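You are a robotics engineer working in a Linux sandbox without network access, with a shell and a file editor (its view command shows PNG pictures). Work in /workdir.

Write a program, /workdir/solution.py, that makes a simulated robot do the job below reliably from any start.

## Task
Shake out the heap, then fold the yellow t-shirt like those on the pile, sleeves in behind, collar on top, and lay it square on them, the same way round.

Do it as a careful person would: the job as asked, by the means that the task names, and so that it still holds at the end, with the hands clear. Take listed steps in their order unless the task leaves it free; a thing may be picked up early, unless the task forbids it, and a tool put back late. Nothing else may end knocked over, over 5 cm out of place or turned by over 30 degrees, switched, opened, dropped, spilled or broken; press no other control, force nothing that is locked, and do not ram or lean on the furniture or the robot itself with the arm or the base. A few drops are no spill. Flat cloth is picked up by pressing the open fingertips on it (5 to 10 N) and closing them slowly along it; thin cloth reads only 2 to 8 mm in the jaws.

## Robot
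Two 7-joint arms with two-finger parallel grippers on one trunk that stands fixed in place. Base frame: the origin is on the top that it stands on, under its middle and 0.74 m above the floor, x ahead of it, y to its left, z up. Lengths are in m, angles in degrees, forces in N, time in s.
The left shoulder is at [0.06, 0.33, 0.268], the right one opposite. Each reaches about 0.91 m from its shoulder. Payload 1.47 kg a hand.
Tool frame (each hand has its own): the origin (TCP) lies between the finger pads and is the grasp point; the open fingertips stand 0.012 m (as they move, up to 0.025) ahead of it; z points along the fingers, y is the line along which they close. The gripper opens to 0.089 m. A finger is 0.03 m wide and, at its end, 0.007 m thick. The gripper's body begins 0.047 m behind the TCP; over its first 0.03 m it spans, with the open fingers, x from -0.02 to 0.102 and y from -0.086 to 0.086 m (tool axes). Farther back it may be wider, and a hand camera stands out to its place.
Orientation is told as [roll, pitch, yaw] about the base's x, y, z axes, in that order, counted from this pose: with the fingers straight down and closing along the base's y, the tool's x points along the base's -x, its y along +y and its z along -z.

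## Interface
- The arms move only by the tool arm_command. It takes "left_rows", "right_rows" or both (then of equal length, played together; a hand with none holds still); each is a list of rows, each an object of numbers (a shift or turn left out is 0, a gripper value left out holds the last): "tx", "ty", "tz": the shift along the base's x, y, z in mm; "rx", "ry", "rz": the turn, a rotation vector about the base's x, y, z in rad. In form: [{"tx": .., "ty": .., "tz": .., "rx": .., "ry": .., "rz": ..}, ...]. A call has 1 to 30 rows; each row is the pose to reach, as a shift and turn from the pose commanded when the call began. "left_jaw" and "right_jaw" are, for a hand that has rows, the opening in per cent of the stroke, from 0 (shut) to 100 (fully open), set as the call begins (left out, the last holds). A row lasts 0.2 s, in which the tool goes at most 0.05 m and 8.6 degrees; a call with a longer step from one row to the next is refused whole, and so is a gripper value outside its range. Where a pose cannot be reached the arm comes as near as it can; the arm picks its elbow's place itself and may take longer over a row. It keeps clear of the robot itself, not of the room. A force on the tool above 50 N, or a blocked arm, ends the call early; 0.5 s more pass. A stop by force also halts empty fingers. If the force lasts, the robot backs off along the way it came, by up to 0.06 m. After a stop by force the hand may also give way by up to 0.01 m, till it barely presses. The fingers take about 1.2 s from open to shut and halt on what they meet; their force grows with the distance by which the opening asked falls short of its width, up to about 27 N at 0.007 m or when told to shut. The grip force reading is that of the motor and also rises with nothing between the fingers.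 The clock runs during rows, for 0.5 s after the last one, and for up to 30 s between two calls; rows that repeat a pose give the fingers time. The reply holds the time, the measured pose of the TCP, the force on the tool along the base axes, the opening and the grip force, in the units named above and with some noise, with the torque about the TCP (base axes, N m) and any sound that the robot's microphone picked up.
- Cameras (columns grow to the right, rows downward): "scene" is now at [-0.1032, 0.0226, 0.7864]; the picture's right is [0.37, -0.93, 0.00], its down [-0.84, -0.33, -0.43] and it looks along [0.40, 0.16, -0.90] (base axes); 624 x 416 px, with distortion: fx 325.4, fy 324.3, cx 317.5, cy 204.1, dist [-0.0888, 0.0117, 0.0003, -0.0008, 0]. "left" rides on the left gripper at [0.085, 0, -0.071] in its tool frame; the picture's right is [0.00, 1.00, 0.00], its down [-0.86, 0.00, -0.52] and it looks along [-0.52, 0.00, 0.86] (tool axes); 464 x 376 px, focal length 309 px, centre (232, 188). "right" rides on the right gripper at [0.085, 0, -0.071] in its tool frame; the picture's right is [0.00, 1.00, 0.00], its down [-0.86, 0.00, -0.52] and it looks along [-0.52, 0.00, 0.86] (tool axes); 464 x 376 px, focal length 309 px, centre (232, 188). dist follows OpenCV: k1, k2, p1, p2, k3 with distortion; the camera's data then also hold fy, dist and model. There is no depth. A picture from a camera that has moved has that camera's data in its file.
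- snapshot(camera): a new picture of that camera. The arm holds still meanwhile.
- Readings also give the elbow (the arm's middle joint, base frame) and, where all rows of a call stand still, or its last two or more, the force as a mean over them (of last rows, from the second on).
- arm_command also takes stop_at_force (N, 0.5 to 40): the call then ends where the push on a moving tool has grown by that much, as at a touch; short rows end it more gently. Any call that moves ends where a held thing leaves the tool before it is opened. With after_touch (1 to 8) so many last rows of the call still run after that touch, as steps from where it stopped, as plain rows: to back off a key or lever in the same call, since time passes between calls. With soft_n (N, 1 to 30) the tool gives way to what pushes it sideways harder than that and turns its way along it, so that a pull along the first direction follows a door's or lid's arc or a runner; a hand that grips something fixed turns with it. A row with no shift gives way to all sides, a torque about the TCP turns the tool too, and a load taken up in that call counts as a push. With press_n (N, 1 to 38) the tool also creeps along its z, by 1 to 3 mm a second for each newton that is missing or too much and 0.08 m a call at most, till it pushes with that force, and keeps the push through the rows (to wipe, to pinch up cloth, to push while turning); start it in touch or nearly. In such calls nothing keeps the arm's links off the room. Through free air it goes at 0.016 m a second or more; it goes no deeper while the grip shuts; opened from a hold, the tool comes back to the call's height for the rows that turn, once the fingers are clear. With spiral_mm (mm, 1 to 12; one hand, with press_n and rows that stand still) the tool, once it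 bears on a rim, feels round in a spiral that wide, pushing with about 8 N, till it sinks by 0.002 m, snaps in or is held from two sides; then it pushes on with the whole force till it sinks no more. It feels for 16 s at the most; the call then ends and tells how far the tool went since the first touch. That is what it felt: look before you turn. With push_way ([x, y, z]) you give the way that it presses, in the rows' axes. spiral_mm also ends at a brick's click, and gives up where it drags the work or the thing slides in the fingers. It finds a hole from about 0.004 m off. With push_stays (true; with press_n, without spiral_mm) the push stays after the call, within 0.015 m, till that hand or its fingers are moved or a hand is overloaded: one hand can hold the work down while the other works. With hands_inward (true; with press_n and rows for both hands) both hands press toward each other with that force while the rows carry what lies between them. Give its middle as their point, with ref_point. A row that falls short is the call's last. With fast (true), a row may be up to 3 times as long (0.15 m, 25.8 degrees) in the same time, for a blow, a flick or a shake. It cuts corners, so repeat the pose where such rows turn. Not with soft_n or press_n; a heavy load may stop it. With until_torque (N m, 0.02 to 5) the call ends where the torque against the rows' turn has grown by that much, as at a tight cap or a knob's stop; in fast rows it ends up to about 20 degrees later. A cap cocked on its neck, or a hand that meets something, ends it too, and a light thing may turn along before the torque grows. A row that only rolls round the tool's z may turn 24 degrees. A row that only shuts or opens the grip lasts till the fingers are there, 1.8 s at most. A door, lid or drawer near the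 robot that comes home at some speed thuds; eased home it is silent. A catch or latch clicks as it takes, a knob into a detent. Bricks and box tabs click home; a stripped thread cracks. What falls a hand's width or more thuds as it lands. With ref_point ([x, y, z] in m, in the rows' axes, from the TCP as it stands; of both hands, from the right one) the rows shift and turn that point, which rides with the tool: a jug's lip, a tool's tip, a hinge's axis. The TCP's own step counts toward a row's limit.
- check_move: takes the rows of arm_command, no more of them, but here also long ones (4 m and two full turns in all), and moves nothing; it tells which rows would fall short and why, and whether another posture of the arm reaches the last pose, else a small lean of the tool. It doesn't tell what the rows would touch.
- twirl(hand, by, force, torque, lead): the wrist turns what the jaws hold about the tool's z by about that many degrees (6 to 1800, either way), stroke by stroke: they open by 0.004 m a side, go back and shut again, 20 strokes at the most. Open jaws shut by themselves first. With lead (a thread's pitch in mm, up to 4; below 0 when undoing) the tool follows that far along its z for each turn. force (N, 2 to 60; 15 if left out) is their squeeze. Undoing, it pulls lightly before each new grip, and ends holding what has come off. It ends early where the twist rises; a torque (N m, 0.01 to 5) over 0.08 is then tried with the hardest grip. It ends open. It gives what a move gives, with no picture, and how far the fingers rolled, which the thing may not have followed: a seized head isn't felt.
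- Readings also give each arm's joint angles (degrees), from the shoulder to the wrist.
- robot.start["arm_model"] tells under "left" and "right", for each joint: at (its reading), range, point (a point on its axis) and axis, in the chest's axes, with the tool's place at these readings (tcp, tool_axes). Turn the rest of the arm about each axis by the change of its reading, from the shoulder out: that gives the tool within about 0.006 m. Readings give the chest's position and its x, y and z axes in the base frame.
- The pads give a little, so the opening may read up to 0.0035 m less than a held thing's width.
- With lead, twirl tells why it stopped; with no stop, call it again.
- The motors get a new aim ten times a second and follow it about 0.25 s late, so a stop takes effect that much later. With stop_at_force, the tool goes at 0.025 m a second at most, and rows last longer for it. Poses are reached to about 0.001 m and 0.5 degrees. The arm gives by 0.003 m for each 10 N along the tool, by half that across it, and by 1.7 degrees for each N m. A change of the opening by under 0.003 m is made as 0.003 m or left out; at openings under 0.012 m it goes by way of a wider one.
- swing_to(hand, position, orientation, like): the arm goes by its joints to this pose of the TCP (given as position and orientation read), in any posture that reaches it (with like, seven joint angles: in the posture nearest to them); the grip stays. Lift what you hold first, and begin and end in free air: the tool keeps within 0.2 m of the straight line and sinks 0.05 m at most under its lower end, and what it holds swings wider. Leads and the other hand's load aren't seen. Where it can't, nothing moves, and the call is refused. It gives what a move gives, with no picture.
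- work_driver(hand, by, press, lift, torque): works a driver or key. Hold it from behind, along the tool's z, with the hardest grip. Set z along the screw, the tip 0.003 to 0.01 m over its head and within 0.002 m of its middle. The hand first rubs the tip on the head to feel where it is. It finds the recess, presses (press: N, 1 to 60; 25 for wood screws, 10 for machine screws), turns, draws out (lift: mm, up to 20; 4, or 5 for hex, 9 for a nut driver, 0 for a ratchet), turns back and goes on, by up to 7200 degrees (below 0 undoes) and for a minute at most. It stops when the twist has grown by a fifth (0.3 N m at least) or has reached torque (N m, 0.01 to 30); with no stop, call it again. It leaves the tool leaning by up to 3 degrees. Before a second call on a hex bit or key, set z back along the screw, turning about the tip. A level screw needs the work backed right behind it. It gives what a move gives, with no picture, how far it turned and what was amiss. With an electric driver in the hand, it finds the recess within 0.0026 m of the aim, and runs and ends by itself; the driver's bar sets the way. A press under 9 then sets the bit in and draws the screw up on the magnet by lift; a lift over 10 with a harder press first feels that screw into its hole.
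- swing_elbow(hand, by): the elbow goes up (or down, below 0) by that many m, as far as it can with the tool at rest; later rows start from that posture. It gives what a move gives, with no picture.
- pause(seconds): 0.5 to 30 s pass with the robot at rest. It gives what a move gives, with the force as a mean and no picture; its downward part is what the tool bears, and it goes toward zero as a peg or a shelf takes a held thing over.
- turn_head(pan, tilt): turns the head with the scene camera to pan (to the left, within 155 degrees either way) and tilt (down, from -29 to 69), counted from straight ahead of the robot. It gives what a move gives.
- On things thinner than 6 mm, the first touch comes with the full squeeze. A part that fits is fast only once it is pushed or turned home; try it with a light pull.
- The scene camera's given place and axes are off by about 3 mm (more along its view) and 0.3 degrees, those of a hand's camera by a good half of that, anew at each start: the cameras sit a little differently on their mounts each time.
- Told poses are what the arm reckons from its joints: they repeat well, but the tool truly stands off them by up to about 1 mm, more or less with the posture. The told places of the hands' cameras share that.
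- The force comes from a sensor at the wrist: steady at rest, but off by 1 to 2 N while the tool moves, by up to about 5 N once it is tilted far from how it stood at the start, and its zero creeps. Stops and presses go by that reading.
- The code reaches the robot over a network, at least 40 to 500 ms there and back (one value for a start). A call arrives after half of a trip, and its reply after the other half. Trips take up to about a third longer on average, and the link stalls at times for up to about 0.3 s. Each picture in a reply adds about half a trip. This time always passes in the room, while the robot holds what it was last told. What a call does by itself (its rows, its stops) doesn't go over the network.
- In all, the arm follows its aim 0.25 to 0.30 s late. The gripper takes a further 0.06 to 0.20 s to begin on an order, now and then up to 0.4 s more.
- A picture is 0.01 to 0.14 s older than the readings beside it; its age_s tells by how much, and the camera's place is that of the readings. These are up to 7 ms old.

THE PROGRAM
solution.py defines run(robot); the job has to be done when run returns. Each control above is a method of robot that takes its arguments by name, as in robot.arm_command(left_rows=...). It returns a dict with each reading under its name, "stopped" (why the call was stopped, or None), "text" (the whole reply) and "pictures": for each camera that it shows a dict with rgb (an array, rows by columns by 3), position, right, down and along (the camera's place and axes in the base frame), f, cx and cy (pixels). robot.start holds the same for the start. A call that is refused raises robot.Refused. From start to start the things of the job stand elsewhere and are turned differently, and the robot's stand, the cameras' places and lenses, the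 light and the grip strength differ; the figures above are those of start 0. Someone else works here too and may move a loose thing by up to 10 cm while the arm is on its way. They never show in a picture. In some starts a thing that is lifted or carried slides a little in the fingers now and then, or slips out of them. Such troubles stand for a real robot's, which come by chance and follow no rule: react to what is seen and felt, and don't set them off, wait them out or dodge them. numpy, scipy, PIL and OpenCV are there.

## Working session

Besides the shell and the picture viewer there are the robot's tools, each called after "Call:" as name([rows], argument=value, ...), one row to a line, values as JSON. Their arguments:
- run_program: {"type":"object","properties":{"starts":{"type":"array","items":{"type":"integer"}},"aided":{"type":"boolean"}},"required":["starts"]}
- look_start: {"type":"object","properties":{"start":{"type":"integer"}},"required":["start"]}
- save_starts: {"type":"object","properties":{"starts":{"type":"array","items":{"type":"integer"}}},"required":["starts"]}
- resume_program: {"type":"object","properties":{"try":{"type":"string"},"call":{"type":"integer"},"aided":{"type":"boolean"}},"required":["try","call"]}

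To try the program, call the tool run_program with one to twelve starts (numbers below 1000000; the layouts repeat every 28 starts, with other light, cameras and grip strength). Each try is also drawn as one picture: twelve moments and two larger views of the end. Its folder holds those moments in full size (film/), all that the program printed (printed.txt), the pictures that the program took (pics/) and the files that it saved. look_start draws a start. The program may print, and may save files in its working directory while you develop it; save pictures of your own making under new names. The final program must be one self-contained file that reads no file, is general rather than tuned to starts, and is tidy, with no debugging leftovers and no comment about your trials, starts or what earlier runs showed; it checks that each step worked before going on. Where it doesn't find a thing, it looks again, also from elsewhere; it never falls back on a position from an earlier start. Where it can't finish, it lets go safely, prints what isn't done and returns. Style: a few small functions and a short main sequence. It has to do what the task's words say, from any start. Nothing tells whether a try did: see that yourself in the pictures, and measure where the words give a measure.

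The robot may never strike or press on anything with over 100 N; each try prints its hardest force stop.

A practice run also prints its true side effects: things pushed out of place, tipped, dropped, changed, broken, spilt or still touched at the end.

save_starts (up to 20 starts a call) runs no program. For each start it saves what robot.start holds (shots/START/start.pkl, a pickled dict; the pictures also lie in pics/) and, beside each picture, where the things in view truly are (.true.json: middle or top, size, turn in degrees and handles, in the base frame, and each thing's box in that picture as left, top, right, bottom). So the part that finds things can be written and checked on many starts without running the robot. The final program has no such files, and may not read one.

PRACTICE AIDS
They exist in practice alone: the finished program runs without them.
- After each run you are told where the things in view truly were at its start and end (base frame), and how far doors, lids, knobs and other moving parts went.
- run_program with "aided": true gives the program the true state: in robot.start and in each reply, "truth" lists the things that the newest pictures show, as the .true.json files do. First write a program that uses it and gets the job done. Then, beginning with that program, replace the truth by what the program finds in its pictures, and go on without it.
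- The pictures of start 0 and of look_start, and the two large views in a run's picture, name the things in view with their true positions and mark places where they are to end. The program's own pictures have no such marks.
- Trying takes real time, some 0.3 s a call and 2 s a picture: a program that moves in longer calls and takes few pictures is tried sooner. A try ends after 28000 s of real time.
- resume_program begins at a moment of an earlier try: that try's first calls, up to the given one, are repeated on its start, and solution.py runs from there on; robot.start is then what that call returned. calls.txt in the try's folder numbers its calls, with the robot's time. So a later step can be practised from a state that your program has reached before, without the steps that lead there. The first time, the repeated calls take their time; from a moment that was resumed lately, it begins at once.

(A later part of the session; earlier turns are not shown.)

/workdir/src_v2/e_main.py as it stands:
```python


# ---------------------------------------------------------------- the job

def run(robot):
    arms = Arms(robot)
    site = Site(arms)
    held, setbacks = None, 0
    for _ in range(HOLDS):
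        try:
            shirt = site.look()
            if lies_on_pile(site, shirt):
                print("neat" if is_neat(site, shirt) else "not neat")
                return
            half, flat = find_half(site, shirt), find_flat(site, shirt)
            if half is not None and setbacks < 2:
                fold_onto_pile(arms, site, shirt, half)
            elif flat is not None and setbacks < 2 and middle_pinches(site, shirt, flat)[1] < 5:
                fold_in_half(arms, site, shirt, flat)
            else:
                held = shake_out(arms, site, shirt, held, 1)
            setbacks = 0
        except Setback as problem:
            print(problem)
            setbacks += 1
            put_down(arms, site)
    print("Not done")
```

```bash
cd /workdir && ls src tmp | head -100 && cat tmp/build.sh && wc -l src/*.py
```

```text
src:
a_base.py
b_arms.py
c_see.py
d_steps.py
devrun.py
e_main.py
exp.py
exp2.py
exp3.py
exp3s.py
exp4.py
harness.py
res.py
stereo.py

tmp:
a.png
b.png
build.sh
col.py
counter
draw_lay.py
ds.py
e1.py
e2.py
e3.py
e4.py
e5.py
exp.py
fake.py
fit_table.py
geo.py
heap.pkl
layouts.json
lib0.py
lib1.py
lib2.py
looks.py
m.py
m0.png
m18.png
m27.png
m9.png
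mont.py
o0.png
o16.png
outl.py
p.png
p0.png
p1.png
p2.png
packets.py
rows.py
seq.py
st.py
sub.py
t_cc.py
t_clear.py
t_col.py
t_collar.py
t_corner.py
t_face.py
t_face2.py
t_feas.py
t_ff.py
t_fl.py
t_flat.py
t_h.py
t_h2.py
t_half.py
t_half2.py
t_heap.py
t_heap2.py
t_heap3.py
t_hem.py
t_hem2.py
t_jut.py
t_land.py
t_pile.py
t_plan.py
t_pol.py
t_pol2.py
t_q.py
t_rec.py
t_seam.py
t_see.py
t_tab.py
t_var.py
t_zoom.py
#!/bin/bash
# usage: build.sh exp|dev|final
cd /workdir
case $1 in
 exp) cat src/{a_base,b_arms,c_see,d_steps,harness,exp}.py > solution.py;;
 dev) cat src/{a_base,b_arms,c_see,d_steps,e_main,harness,devrun}.py > solution.py;;
 final) cat src/{a_base,b_arms,c_see,d_steps,e_main}.py > solution.py;;
esac
cat src/{a_base,b_arms,c_see,d_steps}.py > tmp/m.py; [ -f src/e_main.py ] && cat src/e_main.py >> tmp/m.py
python3 -m py_compile solution.py && wc -l solution.py
[ "$1" = exp2 ] && cat src/{a_base,b_arms,c_see,d_steps,e_main,harness,exp2,devrun}.py > solution.py && python3 -m py_compile solution.py
true
[ "$1" = res ] && cat src/{a_base,b_arms,c_see,d_steps,e_main,harness,$2,res}.py > solution.py && python3 -m py_compile solution.py
true
[ "$1" = with ] && cat src/{a_base,b_arms,c_see,d_steps,e_main,harness,stereo,$2,devrun}.py > solution.py && python3 -m py_compile solution.py
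true
  113 src/a_base.py
  172 src/b_arms.py
  211 src/c_see.py
  498 src/d_steps.py
    9 src/devrun.py
   49 src/e_main.py
   42 src/exp.py
   26 src/exp2.py
    8 src/exp3.py
   31 src/exp3s.py
    7 src/exp4.py
   73 src/harness.py
   16 src/res.py
   13 src/stereo.py
 1268 total
```

```bash
cd /workdir && cat src/a_base.py src/b_arms.py
```

```text
"""Shake out a t-shirt, fold it like those on the pile and lay it square on them.

Every step is one two-handed hold: pinch the cloth at two spots, let it hang, lay it down.
Held by its corners the shirt is spread face up; held across its middle it falls in half;
held along one side crease that side drops behind, and the other side is turned under as the
shirt is laid on the pile.

Lengths are in m and angles in degrees. A pose on the table is (x, y, angle); points given
in a pose's frame are (along, across). A chart is an array over GRID, seen from above.
"""
from collections import namedtuple
from contextlib import suppress
from itertools import combinations, product

import cv2
import numpy as np
from scipy.spatial.transform import Rotation

HANDS = ("left", "right")
SIDE = {"left": 1, "right": -1}
SHOULDER = {hand: np.array([0.06, 0.33 * SIDE[hand], 0.268]) for hand in HANDS}
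TIP = 0.024                     # fingertips ahead of the TCP
CAMERA = np.array([0.085, 0, -0.071 - TIP])     # hand camera from the fingertips, tool axes
CAMERA_TILT = 31
HOVER = 0.16                    # fingertip height that clears everything on the table
HOLDS = 24                      # the most that the job may take
STAGE = np.array([0.33, 0.0])   # where the shirt is shaken
HIGH = 0.5                      # fingertip height at which the shirt hangs clear of the pile

LENGTH, WIDTH, AREA = 0.44, 0.32, 0.148         # the shirt, spread flat
PILE_LENGTH, PILE_WIDTH, PILE_TOP = 0.229, 0.189, 0.05
BOARD_WIDTH = 0.22
SEAM_TO_FOLD = 0.16             # from the bottom of the collar's seam to the fold across
CREASE = 0.087                  # from the shirt's middle to a side crease

CELL = 0.002
XS, YS = np.arange(-0.2, 0.95, CELL), np.arange(-0.65, 0.75, CELL)
GRID = np.stack(np.meshgrid(XS, YS, indexing="ij"), axis=-1)


class Setback(Exception):
    """A step did not work."""


# ---------------------------------------------------------------- geometry

def unit(angle):
    return np.array([np.cos(np.radians(angle)), np.sin(np.radians(angle))])


def azimuth(vector):
    return float(np.degrees(np.arctan2(vector[1], vector[0])))


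def wrap(angle):
    return (angle + 180) % 360 - 180


def length(vectors):
    return np.linalg.norm(vectors, axis=-1)


def axes(angle):
    return np.array([unit(angle), unit(angle + 90)])


def place(pose, points):
    """From the pose's frame to the base frame."""
    return np.asarray(points) @ axes(pose[2]) + pose[:2]


def local(pose, points):
    """From the base frame to the pose's frame."""
    return (np.asarray(points) - pose[:2]) @ axes(pose[2]).T


def lattice(along, across):
    return np.stack(np.meshgrid(along, across, indexing="ij"), axis=-1)


def at(chart, points):
    """The chart's values at these points."""
    cells = np.rint((np.asarray(points) - GRID[0, 0]) / CELL).astype(int)
    return chart[np.clip(cells[..., 0], 0, len(XS) - 1), np.clip(cells[..., 1], 0, len(YS) - 1)]


def blur(chart, sigma):
    return cv2.GaussianBlur(chart.astype(np.float32), (0, 0), sigma / CELL)


def depth_inside(mask):
    """Distance from the mask's border, negative outside."""
    inner, outer = (cv2.distanceTransform(m.astype(np.uint8), cv2.DIST_L2, 5) for m in (mask, ~mask))
    return (inner - outer) * CELL


def lack(value, wanted, scale):
    """A cost that grows as the value falls short of the wanted one."""
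    return (np.maximum(wanted - value, 0) / scale) ** 2


def cheapest_pose(terms, centre, radius, step, angles, angle_cost=lambda angle: 0):
    """The pose with the least cost, and that cost; each term is (chart, points), taken as a mean."""
    shifts = np.arange(-radius, radius + step / 2, step)
    origins = lattice(shifts, shifts).reshape(-1, 1, 2) + centre
    best, least = None, np.inf
    for angle in angles:
        cost = angle_cost(angle) + sum(at(chart, origins + np.reshape(points, (-1, 2)) @ axes(angle)).mean(axis=1)
                                       for chart, points in terms)
        if cost.min() < least:
            best, least = np.array([*origins[cost.argmin(), 0], angle]), float(cost.min())
    return best, least


# ---------------------------------------------------------------- moving

def wrist_span(hand, tip, lean):
    """How far from the shoulder the wrist has to be for this fingertip place and lean."""
    tilt = np.radians(length(lean))
    pointing = np.array([*unit(azimuth(lean)) * np.sin(tilt), -np.cos(tilt)])
    arm = tip - (TIP + 0.247) * pointing - SHOULDER[hand]
    along = arm @ pointing
    return np.hypot(along, length(arm - along * pointing) - 0.076)


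def reachable_lean(hand, tip, lean):
    """The wished lean, changed as far as a very near or very far place demands."""
    radial = (tip - SHOULDER[hand])[:2]
    outward = radial / length(radial)
    most_outward = np.interp(length(radial), (0.1, 0.23, 0.3, 0.4), (-39, 0, 35, 90))
    lean = lean - outward * max(0, lean @ outward - most_outward)
    for share in np.linspace(0, 1, 101):
        changed = lean + (85 * outward - lean) * share
        if wrist_span(hand, tip, changed) <= 0.615:
            break
    return changed


def lean_rotation(lean):
    return Rotation.from_rotvec([lean[1], -lean[0], 0], degrees=True)


def tool_rotation(turn, lean):
    return lean_rotation(lean) * Rotation.from_euler("xz", [180, turn], degrees=True)


def tool_pose(hand, way):
    rotation = tool_rotation(way[3], reachable_lean(hand, way[:3], way[4:]))
    return way[:3] - rotation.apply([0, 0, TIP]), rotation


def wrist_turn(hand, point, turn):
    """How far the camera's side is turned from pointing away from the arm's foot."""
    return wrap(turn - azimuth(point[:2] - SHOULDER[hand][:2]))


class Arms:
    """Moves the hands along way points: fingertip x, y, z, the side that the hand's camera
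    is on (an azimuth), and the lean of the fingers toward x and y."""

    TOLD_ZERO = Rotation.from_euler("y", 180, degrees=True)

    def __init__(self, robot):
        self.robot, self.reading, self.pose, self.way = robot, robot.start, {}, {}
        self.sync(HANDS)

    def sync(self, hands):
        """Go on from where the hands truly are."""
        for hand in hands:
            position = np.array(self.reading[hand + "_position"], float)
            rotation = Rotation.from_euler("xyz", self.reading[hand + "_orientation"], degrees=True) * self.TOLD_ZERO
            pointing = rotation.apply([0, 0, 1])
            lean = unit(azimuth(pointing)) * np.degrees(np.arccos(np.clip(-pointing[2], -1, 1)))
            turn = azimuth((lean_rotation(lean).inv() * rotation).apply([1, 0, 0]))
            self.pose[hand] = position, rotation
            self.way[hand] = np.array([*position + TIP * pointing, turn, *lean])

    def holds(self, hand):
        return 0.001 < self.reading[hand + "_finger_gap"] < 0.03

    def pair(self):
        """The middle between the fingertips, the azimuth from right to left, and their distance."""
        left, right = (self.way[hand][:3] for hand in HANDS)
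        return (left + right) / 2, 90 + wrap(azimuth(left - right) - 90), length((left - right)[:2])

    def rows(self, hand, ways):
        position, rotation = self.pose[hand]
        poses = [tool_pose(hand, np.array(way, float)) for way in ways]
        steps = [[*(p - position) * 1000, *(r * rotation.inv()).as_rotvec()] for p, r in poses]
        return [dict(zip(("tx", "ty", "tz", "rx", "ry", "rz"), map(float, step))) for step in steps]

    def can_reach(self, hand, way):
        return "fall short" not in self.robot.check_move(**{hand + "_rows": self.rows(hand, [way])})["text"]

    def play(self, ways, jaw=None, **options):
        """One row for each way point."""
        for first in range(0, len(next(iter(ways.values()))), 30):
            call = dict(options)
            for hand, points in ways.items():
                call[hand + "_rows"] = self.rows(hand, points[first:first + 30])
                if jaw is not None:
                    call[hand + "_jaw"] = jaw
                self.way[hand] = np.array(points[first:first + 30][-1])
                self.pose[hand] = tool_pose(hand, self.way[hand])
            with suppress(self.robot.Refused):
                self.reading = self.robot.arm_command(**call)
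            missed = max(length(self.reading[hand + "_position"] - self.pose[hand][0]) for hand in ways)
            if missed > 0.003 or self.reading["stopped"]:
                self.sync(ways)
            if "press_n" in options or ("stop_at_force" in options and self.reading["stopped"]):
                return
            if missed > 0.025 or self.reading["stopped"]:
                raise Setback("a move of the arms fell short")

    def move(self, paths, step=0.042, **options):
        """Straight from way point to way point, the hands in step; what a point leaves out is kept."""
        rows, last = {hand: [] for hand in paths}, {hand: self.way[hand] for hand in paths}
        shares = np.linspace(0, 1, 31)
        for points in zip(*(np.atleast_2d(path) for path in paths.values())):
            goal = {hand: np.array([*point, *last[hand][len(point):]]) for hand, point in zip(paths, points)}
            effort = np.full(30, 1e-6)
            for hand in paths:
                poses = [tool_pose(hand, last[hand] + (goal[hand] - last[hand]) * share) for share in shares]
                effort = np.maximum(effort, [max(length(p - q) / step, np.degrees((r * s.inv()).magnitude()) / 6.5)
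                                             for (p, r), (q, s) in zip(poses, poses[1:])])
            total = np.r_[0, np.cumsum(effort)]
            for share in np.interp(np.linspace(0, total[-1], int(np.ceil(total[-1])) + 1)[1:], total, shares):
                for hand in paths:
                    rows[hand].append(last[hand] + (goal[hand] - last[hand]) * share)
            last = goal
        self.play(rows, **options)

    def shift(self, hands, by, **options):
        self.move({hand: self.way[hand][:3] + by for hand in hands}, **options)

    def stay(self, hands, rows, **options):
        self.play({hand: [self.way[hand]] * rows for hand in hands}, **options)

    def carry(self, path, **options):
        """Both hands as a pair through (x, y, z, azimuth of their line, span, rise toward the left hand);
        they lean where that keeps the wrists apart."""
        middle, start_line, span = self.pair()
        paths, last = {hand: [] for hand in HANDS}, np.array([*middle, start_line, span, 0])
        for goal in path:
            goal = np.array([*goal, *last[len(goal):]])
            for x, y, z, line, span, rise in np.linspace(last, goal, int(abs(goal[3] - last[3]) / 15) + 2)[1:]:
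                leftward = unit(azimuth((x, y)) + 90)
                apart = max(0.185 - span, 0) * unit(line) + max(0.05 - span * unit(line) @ leftward, 0) * leftward
                for hand, side in SIDE.items():
                    tip = np.array([x, y, z]) + side * np.array([*span * unit(line), rise]) / 2
                    paths[hand].append([*tip, self.way[hand][3] + line - start_line, *-side * 130 * apart])
            last = goal
        self.move(paths, **options)

    def swing(self, hand, way):
        """Take an empty hand through free air to the way point, elbow up; False if there is no way."""
        position, rotation = tool_pose(hand, np.array(way, float))
        bearing = azimuth(position - SHOULDER[hand])
        like = [-SIDE[hand] * bearing, 0, 0, 100, 0, 80, SIDE[hand] * wrist_turn(hand, position, way[3])]
        orientation = (rotation * self.TOLD_ZERO).as_euler("xyz", degrees=True)
        try:
            self.reading = self.robot.swing_to(hand=hand, position=position.tolist(),
                                               orientation=orientation.tolist(), like=list(map(float, like)))
        except self.robot.Refused:
            return False
        self.sync([hand])
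        return length(self.pose[hand][0] - position) < 0.01

    def raise_elbows(self):
        """Near its own foot an arm lets its elbow sink sideways; bring it back up."""
        for hand in HANDS:
            if abs(self.reading[hand + "_joint angles"][2]) > 25:
                with suppress(self.robot.Refused):
                    self.reading = self.robot.swing_elbow(hand=hand, by=0.2)

    def park(self, hands=HANDS):
        """Out of the scene camera's view of the table, with open fingers."""
        for hand in [*hands, hands[0]]:
            rest = np.array([0.18, 0.68 * SIDE[hand], 0.3])
            if length(self.way[hand][:3] - rest) > 0.02:
                self.swing(hand, [*rest, 70 * SIDE[hand], 0, 0])

    def picture(self, camera):
        return self.robot.snapshot(camera=camera)["pictures"][camera]
```

```bash
cd /workdir && cat src/c_see.py
```

```text
# ---------------------------------------------------------------- seeing

def mirrored(*half):
    """A line that is symmetric about its frame's first axis, from one half of its corners."""
    return np.array([*half, *[(along, -across) for along, across in reversed(half) if across]])


PILE_OUTLINE = [mirrored((-0.106, 0), (-0.106, 0.08), (-0.09, 0.087), (0.088, 0.09), (0.111, 0.05), (0.102, 0.02))]
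FLAT_OUTLINE = [mirrored((0.17, 0.132), (0.22, 0.052), (0.207, 0)), mirrored((0, -0.154), (-0.21, -0.154))]
HALF_OUTLINE = [mirrored((0.04, -0.16), (0, -0.16)), mirrored((0.232, 0.053), (0.219, 0))]

Shirt = namedtuple("Shirt", "mask view picture")


def from_above(picture, heights):
    """The picture's colours on a surface of these heights, as a chart; black where it doesn't show it."""
    rays = np.dstack([GRID, np.broadcast_to(heights, GRID.shape[:2])]) - picture["position"]
    ahead = np.maximum(rays @ picture["along"], 1e-3)
    x, y = rays @ picture["right"] / ahead, rays @ picture["down"] / ahead
    k1, k2, p1, p2, k3 = picture.get("dist", np.zeros(5))
    r = np.minimum(x * x + y * y, 3)
    radial = 1 + k1 * r + k2 * r ** 2 + k3 * r ** 3
    column = picture["cx"] + picture["f"] * (x * radial + 2 * p1 * x * y + p2 * (r + 2 * x * x))
    row = picture["cy"] + picture.get("fy", picture["f"]) * (y * radial + p1 * (r + 2 * y * y) + 2 * p2 * x * y)
    return cv2.remap(picture["rgb"].astype(np.float32), column.astype(np.float32), row.astype(np.float32),
                     cv2.INTER_LINEAR)


def tidy(mask):
    """Without specks, thin strips and cracks."""
    mask = mask.astype(np.uint8)
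    for operation, size in ((cv2.MORPH_OPEN, 7), (cv2.MORPH_CLOSE, 7)):
        mask = cv2.morphologyEx(mask, operation, cv2.getStructuringElement(cv2.MORPH_ELLIPSE, (size, size)))
    return mask > 0


def contour_of(mask):
    """The outer border of the mask's largest piece, as cells."""
    contours = cv2.findContours(mask.astype(np.uint8), cv2.RETR_EXTERNAL, cv2.CHAIN_APPROX_NONE)[0]
    return max(contours, key=cv2.contourArea) if contours else np.zeros((1, 1, 2), np.int32)


def filled(contour):
    return cv2.fillPoly(np.zeros(GRID.shape[:2], np.uint8), [contour], 1) > 0


def centre_of(mask):
    return GRID[mask].mean(axis=0)


def area_of(mask):
    return mask.sum() * CELL ** 2


def extent(mask, pose, axis, middle, half_width):
    """From where to where the mask reaches along one axis of the pose, within a band of the other."""
    points = local(pose, GRID[mask])
    band = points[np.abs(points[:, 1 - axis] - middle) < half_width, axis]
    return np.array([band.min(), band.max()] if len(band) else [0.0, 0.0])


def is_green(view):
    red, green, blue = np.moveaxis(view, -1, 0)
    return tidy((green > 1.12 * red) & (green > 1.05 * blue) & (green > 30))


def is_red(view):
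    red, green, blue = np.moveaxis(view, -1, 0)
    return tidy((green < 0.6 * red) & (green - blue < 0.3 * (red - blue)) & (blue < 0.65 * red) & (red > 60))


def is_yellow(view, site):
    """The shirt's colour. The board under the pile is redder than the cloth, and paler at the same brightness."""
    red, green, blue = (blur(channel, 0.0015) + 1 for channel in np.moveaxis(view, -1, 0))
    hue = (green - blue) / np.maximum(red - blue, 1)
    rough = (site.from_edge > -0.02) & (blue < 0.68 * red) & (hue > 0.55) & (hue < 1.05) & (red > 30)
    core = depth_inside(rough) > 0.015
    if not core.any():
        return core
    vivid = red / np.median(red[core]) - 1.8 * (blue / red - np.median((blue / red)[core]))
    like_cloth = (hue > np.percentile(hue[core], 30) - 0.055) & (vivid > 0.56)
    sure = tidy(rough & (like_cloth | (np.abs(site.from_pile) > 0.032)))
    return tidy(sure | rough & (depth_inside(depth_inside(sure) > -0.025) > 0.025))


def is_hidden(view):
    """Outside the picture or behind the black fingers."""
    return depth_inside(tidy(view.max(axis=-1) < 42)) > -0.006


def fit_outline(mask, lines, radius, known=True, angles=range(0, 360, 5)):
    """The pose at which the mask's border best follows the lines (drawn clockwise), and the share that does."""
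    inner, outer = [], []
    for line in lines:
        for start, end in zip(line, line[1:]):
            inward = unit(azimuth(end - start) - 90)
            for point in np.linspace(start, end, int(length(end - start) / 0.015) + 3)[1:-1]:
                inner += [point + inward * gap for gap in (0.004, 0.012, 0.025)]
                outer += [point - inward * gap for gap in (0.004, 0.012, 0.025)]
    chart = blur(np.where(known, mask - 0.5, 0), 0.003)
    terms = [(-chart, inner), (chart, outer)]
    pose, _ = cheapest_pose(terms, centre_of(mask), radius, 0.008, angles)
    pose, cost = cheapest_pose(terms, pose[:2], 0.008, 0.001, pose[2] + np.arange(-4, 4.1, 0.5))
    return pose, -cost


def find_seam(view, mask, pose, along):
    """The bottom of the dark seam round the front of the neck, near this point of the pose, and how clear it is."""
    brightness = np.log(view.sum(axis=-1) + 10)
    dark = np.clip((blur(brightness, 0.005) - blur(brightness, 0.0012)) / 0.03, -1, 1) * (depth_inside(mask) > 0.005)
    turns = np.radians(np.linspace(-70, 70, 29))
    seam, cost = min((cheapest_pose([(-dark, np.c_[depth * (1 - np.cos(turns)), width * np.sin(turns)])],
                                    place(pose, (along, 0)), 0.036, 0.0015, pose[2] + np.arange(-16, 17, 4))
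                      for depth, width in ((0.063, 0.057), (0.052, 0.06), (0.07, 0.05))), key=lambda fit: fit[1])
    return local(pose, seam[:2]), -cost


def close_picture(arms, spot, height):
    """A hand camera's picture from straight above the spot, or None if no hand gets there."""
    for hand in sorted(HANDS, key=lambda hand: abs(length(spot - SHOULDER[hand][:2]) - 0.45)):
        for turn in azimuth(spot - SHOULDER[hand][:2]) + np.array([0, -40, 40]):
            lean = unit(turn) * CAMERA_TILT
            tip = np.array([*spot - unit(turn) * 0.07 * height, height]) - tool_rotation(turn, lean).apply(CAMERA)
            if length(reachable_lean(hand, tip, lean) - lean) < 8 and arms.swing(hand, [*tip, turn, *lean]):
                if arms.reading[hand + "_finger_gap"] < 0.085:
                    arms.stay([hand], 1, jaw=100)
                picture = arms.picture(hand)
                arms.park([hand])
                return picture
    return None


class Site:
    """The table and the pile, and what it costs to lay cloth, hold a hand or pinch at each place."""

    def __init__(self, arms):
        self.arms, self.slid = arms, 0.0
        arms.park()
        for pan, tilt in ((10, 64), (35, 55), (-25, 55)):
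            arms.robot.turn_head(pan=pan, tilt=tilt)
            scene = arms.picture("scene")
            self.table = filled(cv2.convexHull(contour_of(is_green(from_above(scene, 0)))))
            self.pile = self.pile_in(scene)
            if self.pile is not None:
                self.measure_pile()
                return
        raise Setback("the pile was not found")

    def pile_in(self, picture):
        """The pose of the pile's top shirt, pointing to its collar, if the picture shows it."""
        view = from_above(picture, PILE_TOP - 0.005)
        red = filled(contour_of(is_red(view) & self.table))
        if area_of(red) < 0.03:
            return None
        pose, match = fit_outline(red, PILE_OUTLINE, 0.024)
        turned = np.array([*place(pose, (0.005, 0)), pose[2] + 180])
        return max(pose, turned, key=lambda pose: find_seam(view, red, pose, 0.045)[1]) if match > 0.7 else None

    def measure_pile(self):
        """Fix the pile's pose from a close picture."""
        picture = close_picture(self.arms, self.pile[:2], 0.42)
        exact = self.pile_in(picture) if picture else None
        if exact is not None:
            self.pile = exact
        self.draw_charts()

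    def draw_charts(self):
        on_pile = (np.abs(local(self.pile, GRID)) < (PILE_LENGTH / 2, PILE_WIDTH / 2)).all(axis=-1)
        self.from_pile, self.from_edge = -depth_inside(on_pile), depth_inside(self.table)
        self.drape = PILE_TOP * np.clip(1 - self.from_pile / 0.04, 0, 1)
        self.floor = 0.01 + (PILE_TOP + 0.01) * np.clip(1 - (self.from_pile - 0.035) / 0.03, 0, 1)
        from_post = length(GRID - (0.01, 0))
        from_foot = {hand: length(GRID - SHOULDER[hand][:2]) for hand in HANDS}
        on_robot = (from_post < 0.075) | (np.minimum(*from_foot.values()) < 0.085)
        overhang = 1.5 * ~self.table + lack(self.from_edge, 0, 0.06)
        self.cloth_cost = blur(overhang + 2.0 * (self.from_pile < 0.02) + 8.0 * on_robot, 0.01)
        ground = np.minimum(lack(self.from_pile, 0.1, 0.04), 4) + np.minimum(lack(self.from_edge, 0.05, 0.028), 6)
        self.hand_cost, self.pinch_cost = {}, {}
        for hand, other in zip(HANDS, reversed(HANDS)):
            far = lack(-from_foot[hand], -0.55, 0.3)
            self.hand_cost[hand] = (lack(from_foot[hand], 0.2, 0.05) + lack(from_foot[other], 0.23, 0.05)
                                    + lack(from_post, 0.16, 0.05) + lack(GRID[..., 0], 0.08, 0.05) + far)
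            self.pinch_cost[hand] = (lack(from_foot[hand], 0.25, 0.04) + lack(from_foot[other], 0.28, 0.06)
                                     + lack(from_foot[other], 0.255, 0.02).clip(max=4)
                                     + lack(from_post, 0.18, 0.05) + 2 * far + ground)

    def look(self):
        """The shirt as it lies now. Also follows the pile, should it have been moved."""
        self.arms.park()
        picture = self.arms.picture("scene")
        pile = self.pile_in(picture)
        if pile is not None and length(pile[:2] - self.pile[:2]) > 0.025:
            self.pile = pile
            self.measure_pile()
        view = from_above(picture, self.drape + 0.005)
        self.bare = depth_inside(is_green(from_above(picture, 0))) > 0.006
        mask = filled(contour_of(is_yellow(view, self)))
        if area_of(mask) < 0.005:
            raise Setback("the shirt is not to be seen on the table")
        close = close_picture(self.arms, centre_of(mask), 0.45 if area_of(mask) < 0.06 else 0.54)
        if close:
            picture, view = close, from_above(close, self.drape + 0.005)
            mask = filled(contour_of(tidy(is_yellow(view, self) | is_hidden(view) & mask)))
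        return Shirt(mask, view, picture)

    def check_unmoved(self):
        """No cloth may lie where the last look showed the bare table."""
        view = from_above(self.arms.picture("scene"), 0)
        if area_of((is_yellow(view, self) | is_red(view)) & self.bare) > 0.001:
            raise Setback("something was moved")
```

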